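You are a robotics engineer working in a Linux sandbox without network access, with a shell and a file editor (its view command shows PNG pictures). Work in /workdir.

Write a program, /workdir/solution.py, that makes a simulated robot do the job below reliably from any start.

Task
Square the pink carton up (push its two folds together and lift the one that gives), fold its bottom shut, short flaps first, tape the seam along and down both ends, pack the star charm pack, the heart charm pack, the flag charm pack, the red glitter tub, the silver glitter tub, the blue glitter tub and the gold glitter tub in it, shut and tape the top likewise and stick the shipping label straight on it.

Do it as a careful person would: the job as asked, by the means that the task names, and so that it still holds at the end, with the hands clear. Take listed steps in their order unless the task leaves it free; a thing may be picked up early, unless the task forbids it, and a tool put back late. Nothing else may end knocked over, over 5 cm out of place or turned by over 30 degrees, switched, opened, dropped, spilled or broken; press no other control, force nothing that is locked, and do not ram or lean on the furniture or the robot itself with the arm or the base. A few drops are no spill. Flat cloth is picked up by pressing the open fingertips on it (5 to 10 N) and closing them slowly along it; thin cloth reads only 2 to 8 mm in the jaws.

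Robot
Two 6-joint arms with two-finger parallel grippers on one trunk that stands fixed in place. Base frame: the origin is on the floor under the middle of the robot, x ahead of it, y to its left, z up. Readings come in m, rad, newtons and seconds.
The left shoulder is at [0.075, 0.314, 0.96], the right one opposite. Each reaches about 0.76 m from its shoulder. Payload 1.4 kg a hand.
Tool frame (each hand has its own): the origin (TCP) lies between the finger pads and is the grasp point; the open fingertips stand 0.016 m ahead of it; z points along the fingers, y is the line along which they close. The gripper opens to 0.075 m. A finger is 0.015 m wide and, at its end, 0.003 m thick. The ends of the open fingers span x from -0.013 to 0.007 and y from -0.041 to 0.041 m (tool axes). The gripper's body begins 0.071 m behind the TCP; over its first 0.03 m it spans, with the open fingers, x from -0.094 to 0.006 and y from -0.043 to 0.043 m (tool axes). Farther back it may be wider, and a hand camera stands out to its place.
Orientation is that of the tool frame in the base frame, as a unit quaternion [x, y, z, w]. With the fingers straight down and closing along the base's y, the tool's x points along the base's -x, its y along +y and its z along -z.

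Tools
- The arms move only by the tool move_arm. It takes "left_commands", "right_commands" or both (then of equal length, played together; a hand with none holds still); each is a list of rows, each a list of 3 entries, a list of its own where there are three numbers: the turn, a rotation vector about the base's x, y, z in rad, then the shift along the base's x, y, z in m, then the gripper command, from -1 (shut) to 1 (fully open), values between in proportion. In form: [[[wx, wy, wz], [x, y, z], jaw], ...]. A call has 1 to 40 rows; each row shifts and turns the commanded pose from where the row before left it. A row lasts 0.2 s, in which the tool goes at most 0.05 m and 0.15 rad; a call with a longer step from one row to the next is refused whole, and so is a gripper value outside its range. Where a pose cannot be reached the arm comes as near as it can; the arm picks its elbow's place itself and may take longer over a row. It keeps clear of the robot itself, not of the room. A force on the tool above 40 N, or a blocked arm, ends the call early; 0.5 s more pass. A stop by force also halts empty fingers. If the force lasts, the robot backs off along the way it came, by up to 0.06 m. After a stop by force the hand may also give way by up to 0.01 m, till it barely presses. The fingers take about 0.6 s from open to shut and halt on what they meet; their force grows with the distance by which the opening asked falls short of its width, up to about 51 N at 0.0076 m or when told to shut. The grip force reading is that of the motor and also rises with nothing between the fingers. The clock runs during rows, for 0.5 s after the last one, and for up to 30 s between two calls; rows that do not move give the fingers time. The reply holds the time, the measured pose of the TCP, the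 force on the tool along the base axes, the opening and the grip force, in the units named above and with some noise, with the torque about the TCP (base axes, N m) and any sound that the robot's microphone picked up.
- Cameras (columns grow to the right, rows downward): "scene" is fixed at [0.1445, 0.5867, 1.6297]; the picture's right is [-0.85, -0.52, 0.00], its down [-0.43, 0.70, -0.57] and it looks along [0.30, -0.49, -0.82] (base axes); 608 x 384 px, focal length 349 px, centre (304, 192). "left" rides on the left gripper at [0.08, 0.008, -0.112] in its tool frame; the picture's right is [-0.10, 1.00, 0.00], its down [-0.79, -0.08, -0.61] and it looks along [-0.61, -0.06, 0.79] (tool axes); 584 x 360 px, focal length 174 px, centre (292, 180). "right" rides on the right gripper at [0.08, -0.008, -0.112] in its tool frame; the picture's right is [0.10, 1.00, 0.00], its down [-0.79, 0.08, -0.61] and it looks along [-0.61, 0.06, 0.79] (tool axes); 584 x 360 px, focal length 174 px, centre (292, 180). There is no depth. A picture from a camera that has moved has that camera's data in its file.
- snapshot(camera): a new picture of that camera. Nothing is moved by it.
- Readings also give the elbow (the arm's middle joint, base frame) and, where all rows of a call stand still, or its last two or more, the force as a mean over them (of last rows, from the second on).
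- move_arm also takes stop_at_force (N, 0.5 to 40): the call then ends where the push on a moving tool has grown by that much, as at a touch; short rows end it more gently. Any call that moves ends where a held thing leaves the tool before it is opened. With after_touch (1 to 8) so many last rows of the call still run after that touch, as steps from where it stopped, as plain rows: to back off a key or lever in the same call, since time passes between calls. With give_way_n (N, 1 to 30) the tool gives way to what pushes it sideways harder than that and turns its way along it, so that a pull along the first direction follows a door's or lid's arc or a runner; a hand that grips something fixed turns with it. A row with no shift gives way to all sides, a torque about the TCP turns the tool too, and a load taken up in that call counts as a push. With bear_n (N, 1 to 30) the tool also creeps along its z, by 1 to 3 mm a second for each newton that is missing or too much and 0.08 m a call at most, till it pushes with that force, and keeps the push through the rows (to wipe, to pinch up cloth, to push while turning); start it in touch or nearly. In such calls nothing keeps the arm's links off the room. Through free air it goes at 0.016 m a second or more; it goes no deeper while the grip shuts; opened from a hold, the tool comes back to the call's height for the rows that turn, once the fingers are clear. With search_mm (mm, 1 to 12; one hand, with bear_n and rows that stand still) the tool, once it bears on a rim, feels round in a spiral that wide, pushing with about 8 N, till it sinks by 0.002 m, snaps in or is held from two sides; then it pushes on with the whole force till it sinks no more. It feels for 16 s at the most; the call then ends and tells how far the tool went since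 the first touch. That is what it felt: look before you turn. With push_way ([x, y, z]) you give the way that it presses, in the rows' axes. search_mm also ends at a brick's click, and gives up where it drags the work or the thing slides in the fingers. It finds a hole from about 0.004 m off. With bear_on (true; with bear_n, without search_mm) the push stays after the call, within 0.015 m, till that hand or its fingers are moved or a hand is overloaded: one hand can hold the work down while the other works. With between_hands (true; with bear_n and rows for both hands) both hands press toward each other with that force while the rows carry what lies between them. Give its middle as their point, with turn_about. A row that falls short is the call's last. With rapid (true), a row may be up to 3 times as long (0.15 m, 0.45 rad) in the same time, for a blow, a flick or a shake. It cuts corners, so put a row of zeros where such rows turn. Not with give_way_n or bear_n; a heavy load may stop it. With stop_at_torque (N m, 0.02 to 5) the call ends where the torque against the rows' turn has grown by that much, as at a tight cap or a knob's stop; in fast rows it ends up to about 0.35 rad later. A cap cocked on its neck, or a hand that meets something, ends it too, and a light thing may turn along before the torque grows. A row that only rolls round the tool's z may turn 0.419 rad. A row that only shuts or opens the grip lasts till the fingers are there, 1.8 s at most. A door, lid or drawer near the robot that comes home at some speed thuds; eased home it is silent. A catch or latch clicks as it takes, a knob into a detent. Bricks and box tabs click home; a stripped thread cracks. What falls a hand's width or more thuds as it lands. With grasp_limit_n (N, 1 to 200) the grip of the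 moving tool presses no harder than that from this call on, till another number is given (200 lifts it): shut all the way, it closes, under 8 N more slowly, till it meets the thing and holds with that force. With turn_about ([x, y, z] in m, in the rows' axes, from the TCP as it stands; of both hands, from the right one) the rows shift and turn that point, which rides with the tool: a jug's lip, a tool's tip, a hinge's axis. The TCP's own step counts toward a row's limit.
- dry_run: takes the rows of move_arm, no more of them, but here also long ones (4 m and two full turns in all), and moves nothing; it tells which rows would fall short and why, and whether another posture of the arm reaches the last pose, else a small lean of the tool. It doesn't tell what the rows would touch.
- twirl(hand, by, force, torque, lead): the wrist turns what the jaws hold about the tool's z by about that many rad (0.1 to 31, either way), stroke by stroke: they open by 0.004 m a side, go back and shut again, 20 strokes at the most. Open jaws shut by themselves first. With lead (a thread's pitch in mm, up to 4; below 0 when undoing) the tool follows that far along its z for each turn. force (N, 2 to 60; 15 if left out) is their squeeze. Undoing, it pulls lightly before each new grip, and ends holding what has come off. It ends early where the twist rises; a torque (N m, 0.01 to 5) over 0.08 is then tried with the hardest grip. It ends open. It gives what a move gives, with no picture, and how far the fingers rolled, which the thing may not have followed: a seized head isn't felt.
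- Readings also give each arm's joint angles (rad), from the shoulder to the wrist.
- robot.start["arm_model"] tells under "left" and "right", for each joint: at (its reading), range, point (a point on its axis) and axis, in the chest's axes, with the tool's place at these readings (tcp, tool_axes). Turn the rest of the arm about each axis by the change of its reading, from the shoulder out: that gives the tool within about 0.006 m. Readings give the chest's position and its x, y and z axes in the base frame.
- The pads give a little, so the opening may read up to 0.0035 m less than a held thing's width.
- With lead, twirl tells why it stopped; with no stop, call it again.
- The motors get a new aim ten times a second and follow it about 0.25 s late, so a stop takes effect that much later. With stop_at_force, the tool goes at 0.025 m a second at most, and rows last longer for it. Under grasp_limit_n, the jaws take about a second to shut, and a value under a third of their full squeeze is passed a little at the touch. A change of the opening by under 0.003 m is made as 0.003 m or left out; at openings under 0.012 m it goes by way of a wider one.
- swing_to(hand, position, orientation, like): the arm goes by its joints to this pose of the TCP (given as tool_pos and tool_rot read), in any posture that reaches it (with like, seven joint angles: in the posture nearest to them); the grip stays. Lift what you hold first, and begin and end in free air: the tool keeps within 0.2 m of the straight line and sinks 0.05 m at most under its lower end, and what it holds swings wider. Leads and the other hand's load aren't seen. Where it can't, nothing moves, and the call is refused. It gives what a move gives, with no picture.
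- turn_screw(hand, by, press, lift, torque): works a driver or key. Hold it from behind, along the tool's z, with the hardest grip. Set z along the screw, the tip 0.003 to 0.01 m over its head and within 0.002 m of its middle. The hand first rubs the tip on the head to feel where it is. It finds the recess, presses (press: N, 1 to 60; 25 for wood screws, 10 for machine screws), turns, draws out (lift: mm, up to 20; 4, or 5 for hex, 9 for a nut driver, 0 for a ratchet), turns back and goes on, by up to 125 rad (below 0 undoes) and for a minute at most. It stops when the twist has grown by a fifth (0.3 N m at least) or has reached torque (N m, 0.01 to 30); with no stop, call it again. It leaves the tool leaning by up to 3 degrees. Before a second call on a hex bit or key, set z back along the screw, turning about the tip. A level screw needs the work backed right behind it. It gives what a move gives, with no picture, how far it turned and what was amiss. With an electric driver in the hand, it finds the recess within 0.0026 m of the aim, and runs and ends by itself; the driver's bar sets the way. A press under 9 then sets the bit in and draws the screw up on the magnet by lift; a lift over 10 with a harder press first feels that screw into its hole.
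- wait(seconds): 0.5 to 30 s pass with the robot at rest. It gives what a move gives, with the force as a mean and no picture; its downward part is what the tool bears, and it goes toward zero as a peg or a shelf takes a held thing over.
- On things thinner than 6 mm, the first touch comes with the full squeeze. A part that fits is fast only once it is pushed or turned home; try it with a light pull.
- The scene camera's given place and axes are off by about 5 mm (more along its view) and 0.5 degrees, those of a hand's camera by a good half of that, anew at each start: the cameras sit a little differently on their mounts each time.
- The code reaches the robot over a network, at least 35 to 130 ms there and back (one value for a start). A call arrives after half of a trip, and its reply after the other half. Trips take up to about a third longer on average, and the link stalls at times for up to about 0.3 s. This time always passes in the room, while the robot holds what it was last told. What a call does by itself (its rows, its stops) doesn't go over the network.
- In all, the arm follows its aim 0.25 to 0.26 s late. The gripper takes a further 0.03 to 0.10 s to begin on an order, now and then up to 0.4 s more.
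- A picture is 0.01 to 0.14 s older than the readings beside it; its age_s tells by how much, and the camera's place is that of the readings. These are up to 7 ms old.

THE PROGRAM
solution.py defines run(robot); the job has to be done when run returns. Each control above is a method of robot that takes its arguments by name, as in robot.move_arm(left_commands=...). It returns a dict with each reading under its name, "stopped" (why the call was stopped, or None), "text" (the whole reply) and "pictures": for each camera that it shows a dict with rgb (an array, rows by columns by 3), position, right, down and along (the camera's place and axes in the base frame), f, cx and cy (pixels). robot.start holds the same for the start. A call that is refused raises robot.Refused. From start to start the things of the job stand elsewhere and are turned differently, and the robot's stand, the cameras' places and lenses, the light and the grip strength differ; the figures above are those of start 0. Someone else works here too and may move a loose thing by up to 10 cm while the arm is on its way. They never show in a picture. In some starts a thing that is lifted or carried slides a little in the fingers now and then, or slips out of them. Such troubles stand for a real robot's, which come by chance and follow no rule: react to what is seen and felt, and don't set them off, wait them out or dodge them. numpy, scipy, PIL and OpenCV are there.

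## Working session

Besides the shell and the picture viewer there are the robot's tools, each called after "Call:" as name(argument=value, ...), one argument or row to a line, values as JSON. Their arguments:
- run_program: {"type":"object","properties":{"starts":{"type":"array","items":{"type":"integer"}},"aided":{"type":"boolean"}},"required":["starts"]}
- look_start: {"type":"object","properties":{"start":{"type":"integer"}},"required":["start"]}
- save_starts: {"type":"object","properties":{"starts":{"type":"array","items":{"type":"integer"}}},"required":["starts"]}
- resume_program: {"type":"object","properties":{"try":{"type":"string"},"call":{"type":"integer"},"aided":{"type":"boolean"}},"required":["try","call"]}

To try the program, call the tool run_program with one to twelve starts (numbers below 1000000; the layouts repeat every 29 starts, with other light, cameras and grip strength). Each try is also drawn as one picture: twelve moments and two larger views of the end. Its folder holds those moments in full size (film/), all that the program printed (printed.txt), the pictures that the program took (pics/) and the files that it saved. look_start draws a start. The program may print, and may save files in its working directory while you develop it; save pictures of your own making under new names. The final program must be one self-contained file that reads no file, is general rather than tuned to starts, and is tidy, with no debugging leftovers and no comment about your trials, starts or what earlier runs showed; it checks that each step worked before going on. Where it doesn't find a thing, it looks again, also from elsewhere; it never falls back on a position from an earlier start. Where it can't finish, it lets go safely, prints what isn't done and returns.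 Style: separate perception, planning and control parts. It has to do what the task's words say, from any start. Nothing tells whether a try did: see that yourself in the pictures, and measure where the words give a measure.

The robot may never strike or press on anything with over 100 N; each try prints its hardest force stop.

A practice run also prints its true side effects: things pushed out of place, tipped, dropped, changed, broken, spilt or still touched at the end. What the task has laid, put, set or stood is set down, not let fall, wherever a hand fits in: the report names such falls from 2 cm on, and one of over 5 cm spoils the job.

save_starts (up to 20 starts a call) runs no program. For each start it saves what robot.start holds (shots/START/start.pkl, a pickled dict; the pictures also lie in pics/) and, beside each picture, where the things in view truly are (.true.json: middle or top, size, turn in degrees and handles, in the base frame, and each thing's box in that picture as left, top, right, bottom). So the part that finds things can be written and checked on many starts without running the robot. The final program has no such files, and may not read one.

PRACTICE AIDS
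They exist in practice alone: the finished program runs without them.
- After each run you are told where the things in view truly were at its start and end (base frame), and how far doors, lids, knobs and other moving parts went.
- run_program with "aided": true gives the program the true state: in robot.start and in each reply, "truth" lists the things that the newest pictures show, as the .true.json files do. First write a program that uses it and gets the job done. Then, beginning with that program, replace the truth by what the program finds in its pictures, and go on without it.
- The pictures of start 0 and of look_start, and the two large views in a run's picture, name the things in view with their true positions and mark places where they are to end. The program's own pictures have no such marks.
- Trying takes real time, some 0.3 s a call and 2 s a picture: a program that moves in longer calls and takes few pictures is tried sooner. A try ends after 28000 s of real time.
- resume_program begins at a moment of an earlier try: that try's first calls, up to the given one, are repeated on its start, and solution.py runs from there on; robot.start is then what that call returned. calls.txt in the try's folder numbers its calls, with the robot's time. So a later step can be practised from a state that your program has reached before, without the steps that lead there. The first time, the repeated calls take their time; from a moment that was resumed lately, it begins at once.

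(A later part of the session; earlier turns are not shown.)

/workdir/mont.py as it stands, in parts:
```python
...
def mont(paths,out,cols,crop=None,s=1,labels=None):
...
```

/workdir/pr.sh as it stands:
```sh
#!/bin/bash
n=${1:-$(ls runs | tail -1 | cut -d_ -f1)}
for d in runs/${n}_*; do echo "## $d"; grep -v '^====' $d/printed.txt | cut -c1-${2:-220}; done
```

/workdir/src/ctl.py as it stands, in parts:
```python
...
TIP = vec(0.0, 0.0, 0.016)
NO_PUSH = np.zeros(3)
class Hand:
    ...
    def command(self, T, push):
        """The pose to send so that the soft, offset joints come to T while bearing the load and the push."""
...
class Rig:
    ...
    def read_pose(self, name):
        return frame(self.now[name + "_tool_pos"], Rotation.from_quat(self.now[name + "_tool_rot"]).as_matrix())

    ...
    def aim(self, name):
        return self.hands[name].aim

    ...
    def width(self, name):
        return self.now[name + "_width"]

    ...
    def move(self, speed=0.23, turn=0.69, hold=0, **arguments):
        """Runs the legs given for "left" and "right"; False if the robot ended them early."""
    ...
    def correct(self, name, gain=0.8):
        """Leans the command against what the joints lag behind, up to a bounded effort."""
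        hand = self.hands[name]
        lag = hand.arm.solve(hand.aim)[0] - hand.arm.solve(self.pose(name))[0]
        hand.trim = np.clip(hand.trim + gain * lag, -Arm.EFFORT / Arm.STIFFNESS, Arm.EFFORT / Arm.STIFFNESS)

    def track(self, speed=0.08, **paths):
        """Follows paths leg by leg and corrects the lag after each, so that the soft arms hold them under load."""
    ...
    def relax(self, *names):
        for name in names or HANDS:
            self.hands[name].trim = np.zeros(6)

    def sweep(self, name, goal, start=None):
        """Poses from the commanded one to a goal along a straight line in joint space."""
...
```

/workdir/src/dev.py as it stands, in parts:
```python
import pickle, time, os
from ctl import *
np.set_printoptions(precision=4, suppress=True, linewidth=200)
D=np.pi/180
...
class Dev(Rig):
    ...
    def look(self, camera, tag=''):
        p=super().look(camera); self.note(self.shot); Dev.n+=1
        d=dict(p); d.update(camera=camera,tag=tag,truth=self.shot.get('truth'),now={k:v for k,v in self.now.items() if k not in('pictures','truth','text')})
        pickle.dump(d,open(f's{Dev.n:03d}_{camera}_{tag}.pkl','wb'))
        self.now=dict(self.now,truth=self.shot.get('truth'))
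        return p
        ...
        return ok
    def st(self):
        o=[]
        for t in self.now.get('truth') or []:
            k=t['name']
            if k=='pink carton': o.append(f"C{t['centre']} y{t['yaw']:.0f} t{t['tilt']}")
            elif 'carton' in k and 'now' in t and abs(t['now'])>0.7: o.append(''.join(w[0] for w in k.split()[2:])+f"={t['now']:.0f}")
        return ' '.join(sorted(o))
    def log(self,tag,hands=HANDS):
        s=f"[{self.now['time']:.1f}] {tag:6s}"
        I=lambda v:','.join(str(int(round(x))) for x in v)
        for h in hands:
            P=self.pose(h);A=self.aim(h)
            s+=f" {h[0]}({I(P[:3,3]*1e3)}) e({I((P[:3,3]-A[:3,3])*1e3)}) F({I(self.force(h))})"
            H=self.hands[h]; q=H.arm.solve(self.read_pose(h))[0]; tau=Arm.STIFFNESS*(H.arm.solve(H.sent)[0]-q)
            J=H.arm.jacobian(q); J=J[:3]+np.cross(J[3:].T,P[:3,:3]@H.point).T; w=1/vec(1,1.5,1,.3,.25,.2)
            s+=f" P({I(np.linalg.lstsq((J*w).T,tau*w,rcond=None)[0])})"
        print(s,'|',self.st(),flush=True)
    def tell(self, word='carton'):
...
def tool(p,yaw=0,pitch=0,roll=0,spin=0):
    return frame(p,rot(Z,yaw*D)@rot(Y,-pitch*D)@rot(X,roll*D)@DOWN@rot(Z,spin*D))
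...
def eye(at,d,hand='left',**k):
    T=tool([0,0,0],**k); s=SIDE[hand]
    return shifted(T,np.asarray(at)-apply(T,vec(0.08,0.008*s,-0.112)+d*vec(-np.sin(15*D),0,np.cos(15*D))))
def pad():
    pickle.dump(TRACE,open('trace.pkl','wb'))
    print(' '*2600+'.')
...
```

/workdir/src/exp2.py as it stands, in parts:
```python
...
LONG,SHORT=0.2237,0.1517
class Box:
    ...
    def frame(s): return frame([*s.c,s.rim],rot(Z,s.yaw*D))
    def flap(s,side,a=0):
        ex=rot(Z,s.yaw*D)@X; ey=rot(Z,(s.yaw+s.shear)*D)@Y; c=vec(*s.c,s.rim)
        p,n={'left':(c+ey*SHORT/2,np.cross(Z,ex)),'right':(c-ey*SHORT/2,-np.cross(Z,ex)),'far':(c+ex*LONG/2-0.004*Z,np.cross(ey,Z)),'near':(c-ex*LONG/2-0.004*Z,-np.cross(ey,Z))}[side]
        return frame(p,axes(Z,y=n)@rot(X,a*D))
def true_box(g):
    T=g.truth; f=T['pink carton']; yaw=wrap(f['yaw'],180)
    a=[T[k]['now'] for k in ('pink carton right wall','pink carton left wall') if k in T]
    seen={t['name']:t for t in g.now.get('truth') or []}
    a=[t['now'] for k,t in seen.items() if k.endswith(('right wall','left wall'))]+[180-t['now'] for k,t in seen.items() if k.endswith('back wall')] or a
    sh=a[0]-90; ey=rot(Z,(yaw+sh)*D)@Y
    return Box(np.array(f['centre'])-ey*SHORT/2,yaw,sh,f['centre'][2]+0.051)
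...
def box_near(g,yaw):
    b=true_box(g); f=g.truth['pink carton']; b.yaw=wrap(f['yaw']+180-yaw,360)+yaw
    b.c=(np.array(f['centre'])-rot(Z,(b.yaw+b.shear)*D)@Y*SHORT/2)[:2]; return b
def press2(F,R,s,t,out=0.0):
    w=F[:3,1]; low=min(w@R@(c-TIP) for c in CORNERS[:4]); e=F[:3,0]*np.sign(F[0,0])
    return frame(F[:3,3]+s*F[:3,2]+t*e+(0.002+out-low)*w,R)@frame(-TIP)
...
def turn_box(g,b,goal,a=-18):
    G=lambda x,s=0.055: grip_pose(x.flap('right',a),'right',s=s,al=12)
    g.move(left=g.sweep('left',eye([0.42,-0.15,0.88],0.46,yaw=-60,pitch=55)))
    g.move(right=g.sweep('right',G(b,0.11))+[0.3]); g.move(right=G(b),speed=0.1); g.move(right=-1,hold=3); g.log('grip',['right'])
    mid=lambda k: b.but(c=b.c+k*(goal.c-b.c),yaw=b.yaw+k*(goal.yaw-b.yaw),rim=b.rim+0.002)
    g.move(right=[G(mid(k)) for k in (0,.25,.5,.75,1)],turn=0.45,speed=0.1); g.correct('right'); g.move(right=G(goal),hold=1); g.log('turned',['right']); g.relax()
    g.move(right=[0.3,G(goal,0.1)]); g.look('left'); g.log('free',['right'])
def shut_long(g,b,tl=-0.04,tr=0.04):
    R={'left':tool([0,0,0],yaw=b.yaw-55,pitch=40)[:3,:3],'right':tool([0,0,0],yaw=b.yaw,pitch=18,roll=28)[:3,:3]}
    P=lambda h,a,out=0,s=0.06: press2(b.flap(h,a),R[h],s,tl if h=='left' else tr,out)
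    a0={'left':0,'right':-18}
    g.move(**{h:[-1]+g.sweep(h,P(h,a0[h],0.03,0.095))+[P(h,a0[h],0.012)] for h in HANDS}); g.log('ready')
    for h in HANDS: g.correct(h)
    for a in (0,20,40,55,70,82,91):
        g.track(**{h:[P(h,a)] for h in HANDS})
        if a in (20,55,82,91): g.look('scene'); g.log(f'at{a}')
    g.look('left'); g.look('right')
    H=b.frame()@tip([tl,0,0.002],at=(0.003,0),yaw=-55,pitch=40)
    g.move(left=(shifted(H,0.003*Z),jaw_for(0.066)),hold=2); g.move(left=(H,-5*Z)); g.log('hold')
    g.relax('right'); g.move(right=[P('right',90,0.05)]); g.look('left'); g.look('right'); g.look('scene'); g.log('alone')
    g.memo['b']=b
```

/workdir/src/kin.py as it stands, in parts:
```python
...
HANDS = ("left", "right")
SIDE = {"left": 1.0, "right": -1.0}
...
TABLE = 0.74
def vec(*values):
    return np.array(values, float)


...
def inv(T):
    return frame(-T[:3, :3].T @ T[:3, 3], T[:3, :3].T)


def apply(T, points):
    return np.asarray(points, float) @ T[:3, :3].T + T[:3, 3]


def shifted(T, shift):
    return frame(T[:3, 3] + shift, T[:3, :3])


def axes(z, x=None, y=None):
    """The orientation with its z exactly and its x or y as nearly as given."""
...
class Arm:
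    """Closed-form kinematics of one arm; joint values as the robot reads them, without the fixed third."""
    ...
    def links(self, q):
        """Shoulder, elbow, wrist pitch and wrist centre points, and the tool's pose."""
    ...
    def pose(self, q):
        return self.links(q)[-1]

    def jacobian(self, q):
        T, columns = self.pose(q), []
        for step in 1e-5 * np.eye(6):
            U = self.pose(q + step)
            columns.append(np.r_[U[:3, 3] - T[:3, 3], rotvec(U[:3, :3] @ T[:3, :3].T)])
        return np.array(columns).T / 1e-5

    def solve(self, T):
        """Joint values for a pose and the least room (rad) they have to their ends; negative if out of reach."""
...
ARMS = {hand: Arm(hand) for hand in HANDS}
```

```bash
cd /workdir; cat > src/route.py <<'EOF'
from kin import *


class Solid:
    """A box-shaped obstacle between two corners given in a frame."""

    def __init__(self, T, low, high):
        self.back, self.low, self.high = inv(T), np.array(low, float), np.array(high, float)

    def distance(self, points):
        p = apply(self.back, points)
        beyond = np.maximum(self.low - p, p - self.high)
        return np.linalg.norm(np.maximum(beyond, 0), axis=1) + np.minimum(beyond.max(1), 0)


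TABLE_TOP = Solid(frame(), (0.1, -1.5, 0.0), (1.5, 1.5, TABLE))
HAND_BALLS = np.array([(-0.035, 0.0, -0.052, 0.036), (-0.044, 0.0, -0.1, 0.052), (-0.044, 0.0, -0.14, 0.048),
                       (0.04, 0.0, -0.125, 0.028), (0.08, 0.0, -0.122, 0.032)])
FINGER_BALLS = np.array([(-0.002, 0.002, 0.009, 0.009), (-0.008, 0.005, -0.008, 0.015), (-0.02, 0.006, -0.03, 0.024)])


def balls(hand, q, width, load=()):
    """Spheres (x, y, z, radius) that wrap an arm, its hand and what it carries."""
    _, elbow, pitch, centre, T = ARMS[hand].links(q)
    fingers = [(FINGER_BALLS + [0, width / 2, 0, 0]) * [1, side, 1, 1] for side in (1, -1)]
    local = np.vstack([HAND_BALLS, *fingers, np.reshape(load, (-1, 4))])
    arm = [[*(elbow + s * (pitch - elbow)), 0.045] for s in np.linspace(0, 1, 5)] + [[*centre, 0.045]]
    return np.vstack([np.column_stack([apply(T, local[:, :3]), local[:, 3]]), arm])


def clearance(own, solids, other=None):
    least = min((solid.distance(own[:, :3]) - own[:, 3]).min() for solid in solids)
    if other is not None:
        between = np.linalg.norm(own[:, None, :3] - other[:, :3], axis=2) - own[:, 3:] - other[:, 3]
        least = min(least, between.min())
    return least


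def route(hand, start, goal, solids, width, load=(), other=None, margin=0.03):
    """Poses that lead from start to goal by the joints, with the arm raised as much as the obstacles ask for."""
    arm = ARMS[hand]
    a, b = arm.solve(start)[0], arm.solve(goal)[0]
    free = lambda q: clearance(balls(hand, q, width, load), solids, other)
    wanted = min(margin, free(a) - 0.002), min(margin, free(b) - 0.002)
    s = np.linspace(0, 1, 41)
    need = np.minimum(np.interp(s, [0, 0.05, 0.2], [wanted[0], wanted[0], margin]),
                      np.interp(s, [0.8, 0.95, 1], [margin, wanted[1], wanted[1]]))
    best = None
    for rise in (0, 0.07, 0.14, 0.22, 0.32, 0.45, 0.6):
        for delay in (0.0, 0.2) if rise else (0.0,):
            along = np.clip((s - delay) / (1 - 2 * delay), 0, 1)
            along = along if not delay else along * along * (3 - 2 * along)
            path = a + np.outer(along, b - a) - np.outer(rise * np.sin(np.pi * s).clip(0) ** 0.7, np.eye(6)[1])
            short = max(n - free(q) for n, q in zip(need, path))
            if best is None or short < best[0] - 0.002:
                best = short, path
        if best[0] <= 0:
            break
    poses = [arm.pose(q) for q in best[1]]
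    length = np.cumsum([0] + [max(d / 0.041, r / 0.123) for d, r in map(gap, poses, poses[1:])])
    marks = np.linspace(0, length[-1], int(np.ceil(length[-1])) + 1)[1:-1]
    between = [arm.pose(np.array([np.interp(mark, length, joint) for joint in best[1].T])) for mark in marks]
    return between + [goal], best[0]
EOF
python3 - <<'EOF'
import re
s=open('/workdir/src/dev.py').read()
s=s.replace("from ctl import *","from ctl import *\nfrom route import *")
s=s.replace("    def st(self):","""    solids=[TABLE_TOP]
    def way(self,h,goal,load=(),other=True):
        o=[x for x in HANDS if x!=h][0]
        ob=balls(o,ARMS[o].solve(self.aim(o))[0],self.width(o)) if other else None
        p,short=route(h,self.aim(h),goal,self.solids,self.width(h),load,ob)
        if short>0.012: print('WARN tight route',h,round(short,3))
        return p
    def resync(self,h,T):
        H=self.hands[h]; H.trim=np.zeros(6); S=H.command(T,NO_PUSH)
        if 'fake' in os.getcwd(): return self.move(**{h:T})
        self.now=self.robot.swing_to(hand=h,position=S[:3,3].tolist(),orientation=Rotation.from_matrix(S[:3,:3]).as_quat().tolist())
        H.sent,H.aim,H.push,H.lapsed=S,T,NO_PUSH,None
    def st(self):""")
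s=s.replace("""            H=self.hands[h]; q=H.arm.solve(self.read_pose(h))[0]; tau=Arm.STIFFNESS*(H.arm.solve(H.sent)[0]-q)
            J=H.arm.jacobian(q); J=J[:3]+np.cross(J[3:].T,P[:3,:3]@H.point).T; w=1/vec(1,1.5,1,.3,.25,.2)
            s+=f" P({I(np.linalg.lstsq((J*w).T,tau*w,rcond=None)[0])})"
""","""            H=self.hands[h]; q=H.arm.solve(self.read_pose(h))[0]; tau=Arm.STIFFNESS*(H.arm.solve(H.sent)[0]-q)
            s+=' T('+','.join('%.1f'%t for t in tau)+')'
""")
open('/workdir/src/dev.py','w').write(s)
s=open('/workdir/src/exp2.py').read()
s=s.replace("def true_box(g):","""def box_solids(b,top=0.078,flare=0.03):
    F=b.frame(); return [TABLE_TOP,Solid(F,(-LONG/2,-SHORT/2-flare,-0.18),(LONG/2,SHORT/2+flare,top))]
def true_box(g):""")
s=s.replace("g.move(left=g.sweep('left',eye([0.42,-0.15,0.88],0.46,yaw=-60,pitch=55)))","g.solids=box_solids(b); g.move(left=g.way('left',eye([0.42,-0.15,0.88],0.46,yaw=-60,pitch=55)))")
s=s.replace("g.move(right=g.sweep('right',G(b,0.11))+[0.3]); g.move(right=G(b),speed=0.1)","g.move(right=g.way('right',G(b,0.12))+[0.3]); g.log('above',['right']); g.move(right=G(b),speed=0.1)")
s=s.replace("g.move(**{h:[-1]+g.sweep(h,P(h,a0[h],0.03,0.095))+[P(h,a0[h],0.012)] for h in HANDS}); g.log('ready')","g.solids=box_solids(b); g.move(**{h:[-1]+g.way(h,P(h,a0[h],0.03,0.1))+[P(h,a0[h],0.012)] for h in HANDS}); g.log('ready')")
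open('/workdir/src/exp2.py','w').write(s)
EOF
cat > solution.py <<'EOF'
import sys; sys.path.insert(0,'/workdir/src')
from exp2 import *
def run(robot):
    g=Dev(robot); g.look('left'); b=box_near(g,-90); goal=Box([0.42,-0.14],0,b.shear); g.log('start')
    if 'fake' not in os.getcwd():
        r=robot.dry_run(right_commands=[[[0,0,0],[0,0,0.01],-1],[[0,0,0],[0.8,0,0],-1]]); print({k:v for k,v in r.items() if k!='truth'})
    g.move(left=shifted(g.aim('left'),0.03*Z),right=shifted(g.aim('right'),0.03*Z)); g.log('up')
    for h in HANDS: g.resync(h,shifted(g.aim(h),[0,0.02*SIDE[h],0.02])); g.log('sync')
    turn_box(g,b,goal)
    b=goal if 'fake' in os.getcwd() else box_near(g,0); print(vars(b))
    shut_long(g,b)
    pad()
EOF
time timeout 100 python3 fk.py 023_start6 128.8
```

```text
resumed True time 160 0 warnings
real	0m0.861s
user	0m0.905s
sys	0m0.039s
```

Call:
resume_program(
  try="023_start6",
  call=112,
  aided=true,
)

```text
start 6: the program ran to its end; ended at 165 s after 33 calls; force stops 2, the hardest at 48 N; side effects: parcel is still touched; parcel front bottom is still touched; parcel back bottom is still touched; picture: runs/025_start6/film.png
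truly, at the start (base frame, m): pink carton middle [0.425, -0.185, 0.742], turned -90.0 degrees; star charm pack middle [0.478, 0.131, 0.753], turned -69.0 degrees; pink carton inside top [0.38, -0.185, 0.818], turned -90.0 degrees; heart charm pack middle [0.355, 0.06, 0.753], turned -59.0 degrees; flag charm pack middle [0.457, -0.022, 0.753], turned -179.0 degrees; red glitter tub middle [0.265, -0.044, 0.758], turned -135.0 degrees; silver glitter tub middle [0.473, 0.048, 0.758], turned -3.0 degrees; blue glitter tub middle [0.278, 0.086, 0.758], turned 88.0 degrees; gold glitter tub middle [0.552, 0.169, 0.758], turned 70.0 degrees; shipping label middle [0.573, 0.07, 0.815], turned -90.0 degrees; pink carton left bottom flap middle [0.34, -0.15, 0.748], turned to 0.0 degrees (shut 90.0, open 0.0); pink carton front bottom flap middle [0.336, -0.185, 0.742], turned to 0.0 degrees (shut 90.0, open 0.0); pink carton left wall middle [0.425, -0.15, 0.748], turned to 2.0 degrees (shut 90.0, open 0.0); pink carton back bottom flap middle [0.336, -0.335, 0.751], turned to 0.0 degrees (shut 90.0, open 0.0); pink carton left top flap middle [0.51, -0.15, 0.748], turned to 0.0 degrees (shut 90.0, open 0.0); pink carton back wall middle [0.425, -0.335, 0.751], turned to 178.0 degrees (shut 90.0, open 0.0)
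truly, at the end (base frame, m): pink carton middle [0.443, -0.096, 0.866], turned -152.0 degrees; star charm pack middle [0.478, 0.131, 0.753], turned -69.0 degrees; pink carton inside top [0.478, -0.164, 0.911], turned -152.0 degrees; heart charm pack middle [0.355, 0.06, 0.753], turned -59.0 degrees; flag charm pack middle [0.465, 0.011, 0.753], turned 174.0 degrees; red glitter tub middle [0.265, -0.044, 0.758], turned -135.0 degrees; silver glitter tub middle [0.474, 0.056, 0.758], turned -2.0 degrees; gold glitter tub middle [0.552, 0.169, 0.758], turned 70.0 degrees; shipping label middle [0.573, 0.07, 0.815], turned -90.0 degrees; pink carton back bottom flap middle [0.511, -0.224, 0.956], turned to 12.1 degrees (shut 90.0, open 0.0); pink carton front bottom flap middle [0.446, -0.102, 0.954], turned to 11.0 degrees (shut 90.0, open 0.0); pink carton right bottom flap middle [0.412, -0.199, 0.923], turned to 75.4 degrees (shut 90.0, open 0.0); pink carton left bottom flap middle [0.545, -0.129, 0.922], turned to 77.5 degrees (shut 90.0, open 0.0); pink carton back wall middle [0.515, -0.232, 0.868], turned to 89.9 degrees (shut 90.0, open 0.0); pink carton right wall middle [0.38, -0.217, 0.867], turned to 90.0 degrees (shut 90.0, open 0.0); pink carton front top flap middle [0.44, -0.092, 0.777], turned to -10.2 degrees (shut 90.0, open 0.0)
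truly, parts that move: pink carton left bottom flap turns from 90 (shut) to 0 (open) degrees: 0 at the start, 0 to 94.5 on the way, 77.5 at the end; pink carton front bottom flap turns from 90 (shut) to 0 (open) degrees: 0 at the start, -1.5 to 11 on the way, 11 at the end; pink carton left wall turns from 90 (shut) to 0 (open) degrees: 2 at the start, 2 to 90.3 on the way, 90.1 at the end; pink carton back bottom flap turns from 90 (shut) to 0 (open) degrees: 0 at the start, -18.6 to 12.1 on the way, 12.1 at the end; pink carton left top flap turns from 90 (shut) to 0 (open) degrees: 0 at the start, 0 to 0.2 on the way, 0.2 at the end; pink carton back wall turns from 90 (shut) to 0 (open) degrees: 178 at the start, 89.7 to 178 on the way, 89.9 at the end; pink carton right bottom flap turns from 90 (shut) to 0 (open) degrees: 73.7 at the start, 73.2 to 75.4 on the way, 75.4 at the end; pink carton right wall turns from 90 (shut) to 0 (open) degrees: 87.4 at the start, 87.2 to 90.3 on the way, 90 at the end
                                                                                                                                                                                                                                                                                                                                                                                                                                                                                                                                                                                                                                                                                                                                                                                                                                                                                                                                                                                                                                                                                                                                                                                                                                                                                                                                                                                                                               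                                                                                                                                                                                                                                                                                                                                                                                                                                                                                                                                                                                                                                                                                                                                                                                                                                                                                                                                                                                                                                                                                                                                                                   .
```

```bash
cd /workdir; ./pr.sh 025 600 | grep -v '^ *\.*$'
```

```text
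## runs/025_start6
resumed True
[128.8] start  l(485,-57,980) e(4,-1,-2) F(0,0,-3) T(-0.1,-0.2,-4.2,0.5,-0.2,-0.1) r(465,-223,973) e(0,1,-12) F(0,0,-1) T(0.8,-4.5,-7.9,0.4,0.2,0.0) | C[0.547, -0.137, 0.866] y88 t90 bbf=-18 bw=93 fbf=-2 lbf=94 lw=87 rbf=74 rw=87
{'stopped': None, 'text': 'right hand would fall short: row 2 (row 2: joint 4 at its end (1 is at the shoulder); short by 0.675 m and 0.0 rad; no clear posture reaches the last pose from here)', 'right hand would fall short': 'row 2 (row 2: joint 4 at its end (1 is at the shoulder); short by 0.675 m and 0.0 rad; no clear posture reaches the last pose from here)', 'pictures': {}}
[129.8] up     l(487,-59,1016) e(5,-3,4) F(-5,4,-2) T(-0.2,2.7,-5.5,0.7,-0.1,-0.1) r(466,-224,1007) e(1,1,-7) F(-4,0,-1) T(1.9,-1.9,-6.8,0.3,0.3,0.1) | C[0.547, -0.137, 0.866] y88 t90 bbf=-18 bw=93 fbf=-2 lbf=94 lw=87 rbf=74 rw=87
[130.6] sync   l(485,-36,1030) e(4,-1,-2) F(0,0,-2) T(-0.1,-1.1,-2.0,0.3,-0.2,-0.1) r(462,-224,1006) e(-3,0,-8) F(-5,-1,-2) T(1.9,-2.8,-5.1,-0.1,0.3,0.1) | C[0.547, -0.137, 0.866] y88 t90 bbf=-18 bw=93 fbf=-2 lbf=94 lw=87 rbf=74 rw=87
[131.4] sync   l(484,-36,1030) e(2,0,-2) F(-1,1,-2) T(-0.4,-1.0,-1.4,0.2,-0.2,-0.1) r(469,-244,1036) e(4,1,1) F(-4,-1,-1) T(-0.2,-0.0,0.2,0.3,0.0,-0.1) | C[0.547, -0.137, 0.866] y88 t90 bbf=-18 bw=93 fbf=-2 lbf=94 lw=87 rbf=74 rw=87
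[139.6] above  r(358,-123,1030) e(-1,0,-1) F(2,0,2) T(1.1,-1.6,1.1,-0.1,0.1,0.2) | C[0.547, -0.137, 0.866] y88 t90 bbf=-18 bw=93 fbf=-2 lbf=94 lw=87 rbf=74 rw=87
[142.6] grip   r(378,-126,970) e(-1,-1,1) F(0,0,2) T(0.9,0.9,0.8,-0.2,0.0,-0.0) | C[0.546, -0.137, 0.866] y88 t90 bbf=-19 bw=93 fbf=-1 lbf=92 lw=87 rbf=74 rw=87
[148.7] turned r(420,-231,972) e(4,2,3) F(4,-2,7) T(0.8,0.7,2.6,0.5,0.5,-0.3) | C[0.44, -0.056, 0.934] y176 t111 bbf=2 bw=91 fbf=-1 lbf=77 lw=89 rbf=73 rw=89
[149.6] free   r(423,-245,1012) e(6,2,-1) F(-4,0,-1) T(-2.3,3.1,-5.1,0.7,-0.1,-0.2) | C[0.474, -0.062, 0.866] y170 t90 bbf=-11 btf=2 bw=93 fbf=-1 lbf=77 lw=87 rbf=73 rw=87
{'c': array([ 0.4572, -0.136 ]), 'yaw': -10.0, 'shear': -2.799999999999997, 'rim': 0.917}
[152.4] ready  l(429,-23,990) e(-5,2,0) F(0,1,1) T(0.4,0.4,2.6,-0.5,0.2,0.1) r(466,-259,985) e(-2,0,3) F(0,0,2) T(-0.7,0.8,3.2,-0.3,-0.1,0.1) | C[0.474, -0.062, 0.866] y170 t90 bbf=-11 btf=2 bw=93 fbf=-1 lbf=77 lw=87 rbf=73 rw=87
[154.3] at20   l(431,-57,987) e(3,3,-1) F(-4,6,-3) T(0.2,-0.3,1.8,-0.4,-0.2,0.1) r(480,-213,986) e(3,-5,-2) F(-3,-3,0) T(0.8,0.3,-0.0,-0.0,-0.3,0.2) | C[0.436, -0.059, 0.866] y-171 t90 bbf=2 bw=91 fbf=7 lbf=77 lw=89 rbf=73 rw=89
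[156.6] at55   l(405,-74,955) e(-17,18,-12) F(-3,7,5) T(1.2,1.4,-1.0,-2.9,-0.6,0.0) r(503,-190,973) e(21,-13,5) F(4,-10,5) T(4.9,0.6,5.6,1.5,-1.7,0.5) | C[0.409, -0.077, 0.866] y-149 t90 bbf=11 bw=90 fbf=8 ftf=7 lbf=77 lw=90 rbf=73 rw=90
STOP stopped in row 2 (right hand): the force on the tool passed its limit at 41 N (the reading []
[158.8] at82   l(398,-72,942) e(0,0,0) F(-6,8,-1) T(0.0,0.0,0.0,0.0,0.0,0.0) r(513,-188,964) e(0,0,0) F(-4,-6,6) T(0.0,0.0,0.0,0.0,0.0,0.0) | C[0.409, -0.077, 0.866] y-148 t90 bbf=11 bw=90 fbf=9 ftf=8 lbf=77 lw=90 rbf=74 rw=90
STOP stopped in row 7 (right hand): the force on the tool passed its limit at 48 N (the reading []
[161.0] at91   l(398,-73,936) e(0,0,0) F(-7,9,4) T(0.0,0.0,0.0,0.0,0.0,0.0) r(520,-188,955) e(0,0,0) F(-4,-8,9) T(0.0,0.0,0.0,0.0,0.0,0.0) | C[0.41, -0.078, 0.866] y-147 t90 bbf=11 bw=90 fbf=9 ftf=8 lbf=77 lw=90 rbf=74 rw=90
[163.8] hold   l(405,-103,919) e(-9,19,-14) F(-9,18,16) T(2.8,2.4,5.1,-3.1,-1.1,-0.3) r(545,-213,956) e(25,-25,1) F(6,-17,3) T(3.8,-1.7,0.3,1.3,-1.7,0.5) | C[0.441, -0.093, 0.865] y-152 t91 bbf=12 bw=90 fbf=10 lbf=78 lw=90 rbf=75 rw=90
[164.8] alone  l(406,-105,918) e(-8,16,-15) F(-11,19,16) T(2.6,0.9,6.5,-3.0,-1.0,-0.3) r(533,-204,979) e(49,-40,-7) F(12,-20,-3) T(6.6,-1.3,-8.4,3.0,-3.0,0.8) | C[0.443, -0.096, 0.866] y-152 t89 bbf=12 bw=90 fbf=11 ftf=-10 lbf=78 rbf=75 rw=90
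```

View /workdir/runs/025_start6/film.png

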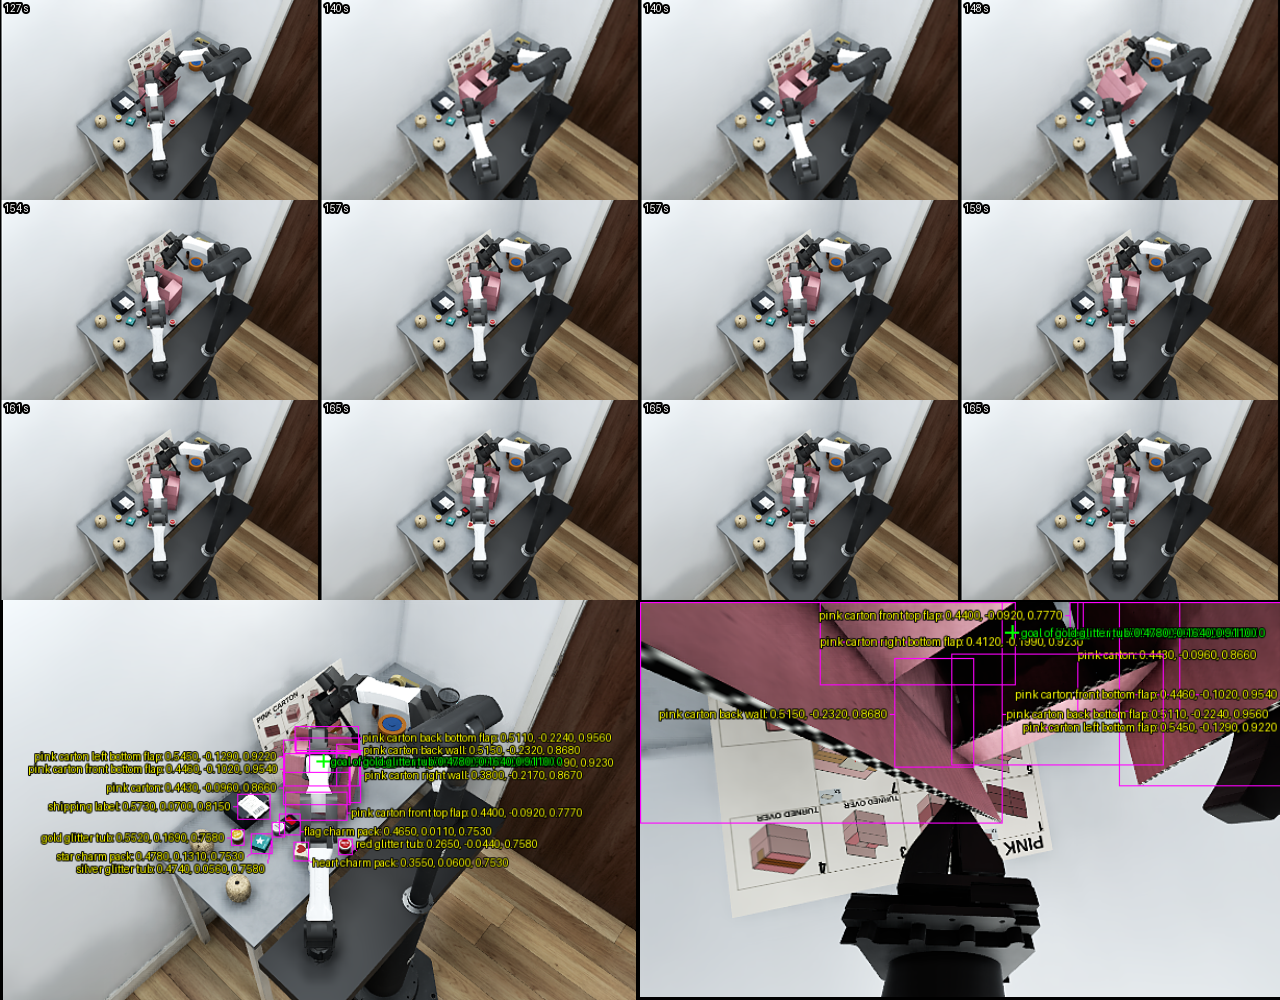

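```bash
cd /workdir; ls runs/025_start6/film runs/025_start6/pics | head -60; cat up.py mont.py
```

```text
runs/025_start6/film:
00_127s.png
01_140s.png
02_140s.png
03_148s.png
04_154s.png
05_157s.png
06_157s.png
07_159s.png
08_161s.png
09_165s.png
10_165s.png
11_165s.png

runs/025_start6/pics:
142_left.json
142_left.png
156_left.json
156_left.png
160_scene.json
160_scene.png
163_scene.json
163_scene.png
166_scene.json
166_scene.png
168_scene.json
168_scene.png
169_left.json
169_left.png
170_right.json
170_right.png
174_left.json
174_left.png
175_right.json
175_right.png
176_scene.json
176_scene.png
import sys
from PIL import Image
p=sys.argv[1]; out=sys.argv[2]; s=float(sys.argv[3])
im=Image.open(p)
if len(sys.argv)>4:
    im=im.crop(tuple(map(int,sys.argv[4:8])))
im=im.resize((int(im.width*s),int(im.height*s)),Image.LANCZOS); im.save(out)
import sys
from PIL import Image, ImageDraw
def mont(paths,out,cols,crop=None,s=1,labels=None):
    ims=[]
    for i,p in enumerate(paths):
        im=Image.open(p).convert('RGB')
        if crop: im=im.crop(crop)
        im=im.resize((int(im.width*s),int(im.height*s)),Image.LANCZOS)
        ImageDraw.Draw(im).text((3,3),labels[i] if labels else p[-28:],fill=(255,255,0),stroke_width=1,stroke_fill=(0,0,0))
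        ims.append(im)
    w=max(i.width for i in ims);h=max(i.height for i in ims)
    rows=(len(ims)+cols-1)//cols
    M=Image.new('RGB',(w*cols,h*rows))
    for i,im in enumerate(ims): M.paste(im,((i%cols)*w,(i//cols)*h))
    M.save(out)
if __name__=='__main__':
    mont(sys.argv[4:],sys.argv[1],int(sys.argv[2]),None,float(sys.argv[3]))
```

```bash
cd /workdir; python3 -c "
from mont import mont
d='runs/025_start6/'
mont([d+'film/02_140s.png',d+'film/03_148s.png'],'v/a.png',2,(180,60,480,300),2)"
```

```text
(no output)
```

View /workdir/v/a.png

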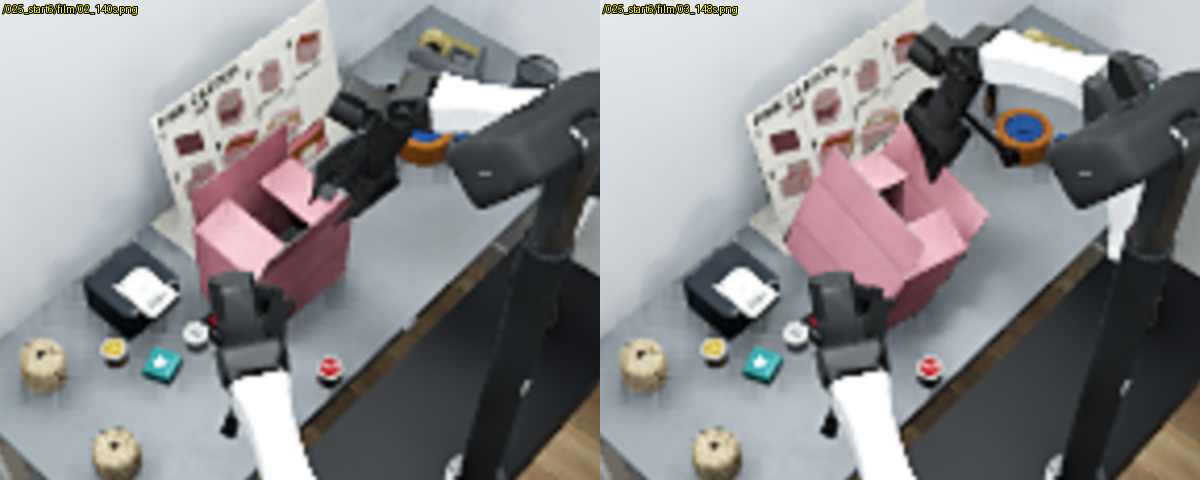

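```bash
cd /workdir; for n in 022 023 024; do ./pr.sh $n 400 | grep -v '^ *\.*$' | sed -E 's/ [lr]\([^|]*\|/ |/' | cut -c1-150; done; ls runs/023_start6
```

```text
## runs/022_start6
resumed True
{'c': array([ 0.4455, -0.2225]), 'yaw': -87.0, 'shear': -8.700000000000003, 'rim': 0.917}
[80.3] ready  | C[0.521, -0.23, 0.866] y93 t90 bbf=-14 bw=99 fbf=-2 lbf=26 rbf=31 rw=81
[83.1] near60 | C[0.521, -0.235, 0.866] y93 t90 bbf=-14 bw=99 fbf=-2 lbf=26 rbf=57 rw=81
[84.7] near80 | C[0.518, -0.252, 0.866] y94 t90 bbf=-16 bw=99 fbf=-2 lbf=26 rbf=67 rw=81
[86.8] near100 | C[0.518, -0.254, 0.866] y92 t90 bbf=-18 bw=92 fbf=-1 lbf=26 rbf=99 rw=88
[88.6] near120 | C[0.512, -0.244, 0.866] y91 t90 bbf=-18 btf=1 bw=93 fbf=-1 rbf=127 rw=87
[90.4] near135 | C[0.519, -0.221, 0.866] y90 t90 bbf=-18 bw=92 fbf=-1 rbf=130 rw=88
[92.7] back   | C[0.522, -0.218, 0.866] y89 t90 bbf=-18 bw=92 fbf=-1 lbf=23 lw=88 rbf=72 rw=88
[99.4] ready  | C[0.522, -0.218, 0.866] y89 t90 bbf=-18 bw=92 fbf=-1 lbf=23 lw=88 rbf=72
[102.3] far60  | C[0.524, -0.218, 0.866] y91 t90 bbf=-18 bw=94 fbf=-1 lbf=58 lw=86 rbf=72
[104.0] far80  | C[0.525, -0.195, 0.866] y91 t90 bbf=-18 bw=93 fbf=-2 lbf=65 lw=87 rbf=72
[106.2] far100 | C[0.529, -0.161, 0.866] y92 t90 bbf=-18 bw=93 fbf=-2 ftf=9 lbf=64 lw=87 rbf=72
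[108.0] far120 | C[0.543, -0.16, 0.863] y92 t89 bbf=-18 bw=93 fbf=-2 ftf=19 lbf=58 lw=87 rbf=72
STOP stopped in row 2 (right hand): the force on the tool passed its limit at 48 N (the reading []
STOP stopped in row 6 (right hand): the force on the tool passed its limit at 45 N (the reading []
[110.9] far135 | C[0.545, -0.168, 0.869] y93 t89 bbf=-18 bw=93 fbf=-2 ftf=18 lbf=65 lw=87 rbf=72
[113.3] back   | C[0.536, -0.149, 0.866] y87 t90 bbf=-18 bw=95 fbf=-2 lbf=35 lw=85 rbf=72 rw=85
[113.3] end    | C[0.536, -0.149, 0.866] y87 t90 bbf=-18 bw=95 fbf=-2 lbf=35 lw=85 rbf=72
## runs/023_start6
resumed True
{'c': array([ 0.4609, -0.1387]), 'yaw': -93.0, 'shear': -4.799999999999997, 'rim': 0.917}
[120.0] ready  | C[0.536, -0.149, 0.866] y87 t90 bbf=-18 bw=95 fbf=-2 lbf=35 lw=85 rbf=72 rw=85
[122.0] at60   | C[0.543, -0.138, 0.866] y89 t90 bbf=-18 bw=96 fbf=-4 lbf=49 lw=84 rbf=73 rw=84
[123.7] at90   | C[0.551, -0.135, 0.865] y88 t90 bbf=-18 bw=93 fbf=-2 lbf=84 lw=87 rbf=80 rw=87
[125.3] at120  | C[0.548, -0.136, 0.866] y88 t90 bbf=-18 bw=93 fbf=-2 lbf=127 lw=87 rbf=108 rw=87
[127.0] at142  | C[0.548, -0.136, 0.866] y88 t90 bw=93 fbf=-2 lbf=150 lw=87 rbf=130 rw=87
[128.8] back   | C[0.547, -0.137, 0.866] y88 t90 bbf=-18 bw=93 fbf=-2 lbf=94 lw=87 rbf=74 rw=87
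## runs/024_start6
resumed True
[140.5] grip   | C[0.52, -0.144, 0.876] y81 t94 bbf=-20 bw=93 fbf=-1 lbf=77 lw=87 rbf=73 rw=87
[146.7] turned | C[0.517, -0.139, 0.866] y84 t90 bbf=-19 bw=93 fbf=-1 lbf=77 lw=87 rbf=73
[147.9] free   | C[0.517, -0.139, 0.866] y84 t90 bbf=-19 bw=93 fbf=-1 lbf=77 lw=87 rbf=73
{'c': array([ 0.442 , -0.1274]), 'yaw': -96.0, 'shear': -2.799999999999997, 'rim': 0.917}
UNREACHABLE left [ 0.378 -0.011  1.012] [ 0.66  0.66  0.82  1.58  1.02 -1.61] -0.05
UNREACHABLE right [ 0.321 -0.081  0.999] [0.82 0.11 1.64 1.33 2.03 2.13] -0.07
STOP None [('right hand o', 'row 11 (row 11: the arm would meet the other arm; short by 0.004 m and 0.035 rad)')]
[151.2] ready  | C[0.491, -0.15, 0.866] y76 t90 bbf=-19 btf=1 bw=93 fbf=-1 lbf=77 lw=87 rbf=73 rw=87
UNREACHABLE left [ 0.39  -0.013  1.028] [ 0.66  0.66  0.76  1.55  1.04 -1.5 ] -0.02
UNREACHABLE right [ 0.352 -0.083  0.99 ] [0.76 0.1  1.71 1.16 2.05 2.06] -0.0
STOP None [('left hand ou', 'row 1 (row 1: the arm would meet the other arm; short by 0.016 m and 0.035 rad)'), ('right hand o', 'row 1 (row 1: the ar
UNREACHABLE left [ 0.385 -0.011  1.027] [ 0.66  0.66  0.77  1.57  1.04 -1.52] -0.04
UNREACHABLE right [ 0.367 -0.083  0.99 ] [0.74 0.14 1.67 1.15 2.07 2.09] -0.03
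STOP None [('left hand ou', 'row 1 (row 1: the arm would meet the other arm; short by 0.015 m and 0.035 rad)'), ('right hand o', 'row 1 (row 1: the ar
[152.8] at20   | C[0.491, -0.15, 0.866] y76 t90 bbf=-19 btf=1 bw=93 fbf=-1 lbf=77 lw=87 rbf=73 rw=87
UNREACHABLE left [ 0.384 -0.012  1.026] [ 0.66  0.65  0.77  1.57  1.04 -1.52] -0.03
UNREACHABLE right [ 0.383 -0.083  0.984] [0.72 0.18 1.66 1.11 2.08 2.09] -0.04
STOP None [('left hand ou', 'row 1 (row 1: the arm would meet the other arm; short by 0.016 m and 0.035 rad)'), ('right hand o', 'row 1 (row 1: the ar
UNREACHABLE left [ 0.383 -0.012  1.025] [ 0.66  0.65  0.79  1.56  1.04 -1.52] -0.02
UNREACHABLE right [ 0.391 -0.083  0.976] [0.7  0.2  1.66 1.08 2.08 2.08] -0.02
STOP None [('left hand ou', 'row 1 (row 1: the arm would meet the other arm; short by 0.016 m and 0.035 rad)'), ('right hand o', 'row 1 (row 1: the ar
[154.4] at55   | C[0.491, -0.15, 0.866] y76 t90 bbf=-19 btf=1 bw=93 fbf=-1 lbf=77 lw=87 rbf=73 rw=87
UNREACHABLE left [ 0.382 -0.011  1.024] [ 0.66  0.64  0.8   1.55  1.04 -1.52] -0.01
UNREACHABLE right [ 0.397 -0.084  0.967] [0.69 0.22 1.68 1.04 2.08 2.06] -0.0
STOP None [('left hand ou', 'row 1 (row 1: the arm would meet the other arm; short by 0.015 m and 0.035 rad)'), ('right hand o', 'row 1 (row 1: the ar
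UNREACHABLE left [ 0.382 -0.012  1.024] [ 0.66  0.64  0.81  1.54  1.04 -1.52] -0.01
UNREACHABLE right [ 0.406 -0.082  0.956] [0.69 0.25 1.7  0.99 2.1  2.1 ] -0.05
STOP None [('left hand ou', 'row 1 (row 1: the arm would meet the other arm; short by 0.014 m and 0.035 rad)'), ('right hand o', 'row 1 (row 1: the ar
[156.1] at82   | C[0.491, -0.15, 0.866] y76 t90 bbf=-19 btf=1 bw=93 fbf=-1 lbf=77 lw=87 rbf=73 rw=87
UNREACHABLE left [ 0.382 -0.012  1.023] [ 0.66  0.64  0.82  1.54  1.04 -1.52] -0.01
UNREACHABLE right [ 0.407 -0.083  0.949] [0.69 0.25 1.72 0.96 2.1  2.1 ] -0.04
STOP None [('left hand ou', 'row 1 (row 1: the arm would meet the other arm; short by 0.016 m and 0.035 rad)'), ('right hand o', 'row 1 (row 1: the ar
[157.0] at91   | C[0.491, -0.15, 0.866] y76 t90 bbf=-19 btf=1 bw=93 fbf=-1 lbf=77 lw=87 rbf=73 rw=87
UNREACHABLE left [ 0.397 -0.023  1.01 ] [ 0.65  0.86  0.49  1.73  1.   -1.64] -0.19
STOP None [('left hand ou', 'row 1 (row 1: joint 4 at its end (1 is at the shoulder); short by 0.025 m and 0.087 rad)')]
UNREACHABLE left [ 0.409 -0.034  1.005] [ 0.65  1.    0.24  1.82  1.   -1.67] -0.13
STOP None [('left hand ou', 'row 1 (row 1: joint 4 at its end (1 is at the shoulder); short by 0.029 m and 0.122 rad)')]
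[159.3] hold   | C[0.491, -0.15, 0.866] y76 t90 bbf=-19 bw=93 fbf=-1 lbf=77 rbf=73 rw=87
UNREACHABLE right [ 0.408 -0.082  0.99 ] [0.69 0.25 1.57 1.12 2.11 2.11] -0.05
STOP None [('right hand o', 'row 2 (row 2: the arm would meet the other arm; short by 0.014 m and 0.105 rad)')]
[160.3] alone  | C[0.491, -0.15, 0.866] y76 t90 bbf=-19 bw=93 fbf=-1 lbf=77 rbf=73 rw=87
calls.txt
film
film.png
pics
printed.txt
s001_left_.pkl
s002_scene_.pkl
s003_scene_.pkl
s004_scene_.pkl
s005_scene_.pkl
s006_left_.pkl
s007_right_.pkl
s008_scene_.pkl
solution.py
trace.pkl
```

```bash
cd /workdir
grep -n "149\.\|150\.\|148\." runs/025_start6/calls.txt | cut -c1-100
cat >> src/exp2.py <<'EOF'
def inner(b,h,y=-0.035,lean=15):
    return b.frame()@frame([0,y,h],axes(vec(0,np.sin(lean*D),-np.cos(lean*D)),x=-Y))@frame(-TIP)
def spread(g,b):
    g.solids=box_solids(b)
    A=inner(b,0.095)@frame(TIP)@frame(R=rot(X,-0*D))@frame(-TIP)
    A=frame(A[:3,3],rot(Y,-15*D)@A[:3,:3])
    g.move(right=[0.2]+g.way('right',A)); g.move(right=[inner(b,0.035),inner(b,0.0)],speed=0.1); g.correct('right'); g.look('right'); g.log('in',['right'])
    g.move(right=[(inner(b,0),0.75),0.85,0.95,1.0],hold=1); g.look('right'); g.log('open',['right']); print(g.width('right'),g.now['right_finger_force'])
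    for h in (-0.008,-0.016,-0.022):
        g.track(right=[inner(b,h)]); g.look('left'); g.log('down',['right']); print(g.width('right'),g.now['right_finger_force'])
    g.look('right')
def long_left(g,b,top=50):
    R=tool([0,0,0],yaw=b.yaw-55,pitch=40)[:3,:3]
    P=lambda a,out=0,s=0.06: press2(b.flap('left',a),R,s,0,out)
    g.move(left=[-1]+g.way('left',P(0,0.03,0.1))+[P(0,0.012)]); g.correct('left')
    for a in (5,20,35,top):
        g.track(left=[P(a)]); g.look('scene'); g.log(f'left{a}')
    g.relax('left'); g.move(left=P(25)); g.look('right'); g.log('eased')
EOF
cat > solution.py <<'EOF'
import sys; sys.path.insert(0,'/workdir/src')
from exp2 import *
def run(robot):
    g=Dev(robot); g.look('left'); b=box_near(g,0); g.log('start'); print(vars(b))
    spread(g,b)
    long_left(g,b)
    pad()
EOF
time timeout 100 python3 fk.py 025_start6 149.6
```

```text
123:123 148.7 s move_arm
124:124 149.6 s move_arm
125:125 149.7 s snapshot
resumed True time 166 0 warnings
real	0m1.140s
user	0m0.838s
sys	0m0.166s
```

Call:
resume_program(
  try="025_start6",
  call=124,
  aided=true,
)

```text
start 6: the program ran to its end; ended at 171 s after 24 calls; force stops 0; side effects: parcel back bottom is still touched; parcel front bottom is still touched; parcel left bottom is still touched; parcel right bottom is still touched; picture: runs/026_start6/film.png
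truly, at the start (base frame, m): pink carton middle [0.425, -0.185, 0.742], turned -90.0 degrees; star charm pack middle [0.478, 0.131, 0.753], turned -69.0 degrees; pink carton inside top [0.38, -0.185, 0.818], turned -90.0 degrees; heart charm pack middle [0.355, 0.06, 0.753], turned -59.0 degrees; flag charm pack middle [0.457, -0.022, 0.753], turned -179.0 degrees; red glitter tub middle [0.265, -0.044, 0.758], turned -135.0 degrees; silver glitter tub middle [0.473, 0.048, 0.758], turned -3.0 degrees; blue glitter tub middle [0.278, 0.086, 0.758], turned 88.0 degrees; gold glitter tub middle [0.552, 0.169, 0.758], turned 70.0 degrees; shipping label middle [0.573, 0.07, 0.815], turned -90.0 degrees; pink carton left bottom flap middle [0.34, -0.15, 0.748], turned to 0.0 degrees (shut 90.0, open 0.0); pink carton front bottom flap middle [0.336, -0.185, 0.742], turned to 0.0 degrees (shut 90.0, open 0.0); pink carton left wall middle [0.425, -0.15, 0.748], turned to 2.0 degrees (shut 90.0, open 0.0); pink carton back bottom flap middle [0.336, -0.335, 0.751], turned to 0.0 degrees (shut 90.0, open 0.0); pink carton left top flap middle [0.51, -0.15, 0.748], turned to 0.0 degrees (shut 90.0, open 0.0); pink carton back wall middle [0.425, -0.335, 0.751], turned to 178.0 degrees (shut 90.0, open 0.0)
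truly, at the end (base frame, m): pink carton middle [0.476, -0.072, 0.892], turned 170.0 degrees; star charm pack middle [0.478, 0.131, 0.753], turned -69.0 degrees; heart charm pack middle [0.355, 0.06, 0.753], turned -59.0 degrees; flag charm pack middle [0.465, 0.011, 0.753], turned 174.0 degrees; red glitter tub middle [0.265, -0.044, 0.758], turned -135.0 degrees; silver glitter tub middle [0.474, 0.056, 0.758], turned -2.0 degrees; gold glitter tub middle [0.552, 0.169, 0.758], turned 70.0 degrees; shipping label middle [0.573, 0.07, 0.815], turned -90.0 degrees; pink carton front bottom flap middle [0.458, -0.076, 0.979], turned to 4.7 degrees (shut 90.0, open 0.0); pink carton back wall middle [0.45, -0.224, 0.885], turned to 90.4 degrees (shut 90.0, open 0.0); pink carton back bottom flap middle [0.432, -0.226, 0.972], turned to -2.7 degrees (shut 90.0, open 0.0); pink carton left bottom flap middle [0.535, -0.161, 0.93], turned to 122.7 degrees (shut 90.0, open 0.0); pink carton right bottom flap middle [0.383, -0.136, 0.911], turned to 103.5 degrees (shut 90.0, open 0.0); pink carton back top flap middle [0.469, -0.222, 0.798], turned to 1.8 degrees (shut 90.0, open 0.0); pink carton right wall middle [0.355, -0.129, 0.866], turned to 89.6 degrees (shut 90.0, open 0.0); pink carton front top flap middle [0.494, -0.076, 0.805], turned to 7.1 degrees (shut 90.0, open 0.0)
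truly, parts that move: pink carton left bottom flap turns from 90 (shut) to 0 (open) degrees: 0 at the start, 0 to 123.1 on the way, 122.7 at the end; pink carton front bottom flap turns from 90 (shut) to 0 (open) degrees: 0 at the start, -1.5 to 9.4 on the way, 4.7 at the end; pink carton left wall turns from 90 (shut) to 0 (open) degrees: 2 at the start, 2 to 89.2 on the way, 87.2 at the end; pink carton back bottom flap turns from 90 (shut) to 0 (open) degrees: 0 at the start, -18.6 to 1.7 on the way, -2.7 at the end; pink carton left top flap turns from 90 (shut) to 0 (open) degrees: 0 at the start, 0 to 0.4 on the way, 0.4 at the end; pink carton back wall turns from 90 (shut) to 0 (open) degrees: 178 at the start, 90.4 to 178 on the way, 90.4 at the end; pink carton right bottom flap turns from 90 (shut) to 0 (open) degrees: 73.7 at the start, 66.2 to 103.7 on the way, 103.5 at the end; pink carton right wall turns from 90 (shut) to 0 (open) degrees: 87.4 at the start, 87.2 to 89.6 on the way, 89.6 at the end
                                                                                                                                                                                                                                                                                                                                                                                                                                                                                                                                                                                                                                                                                                                                                                                                                                                                                                                                                                                                                                                                                                                                                                                                                                                                                                                                                                                                                        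                                                                                                                                                                                                                                                                                                                                                                                                                                                                                                                                                                                                                                                                                                                                                                                                                                                                                                                                                                                                                                                                                                                                                                          .
```

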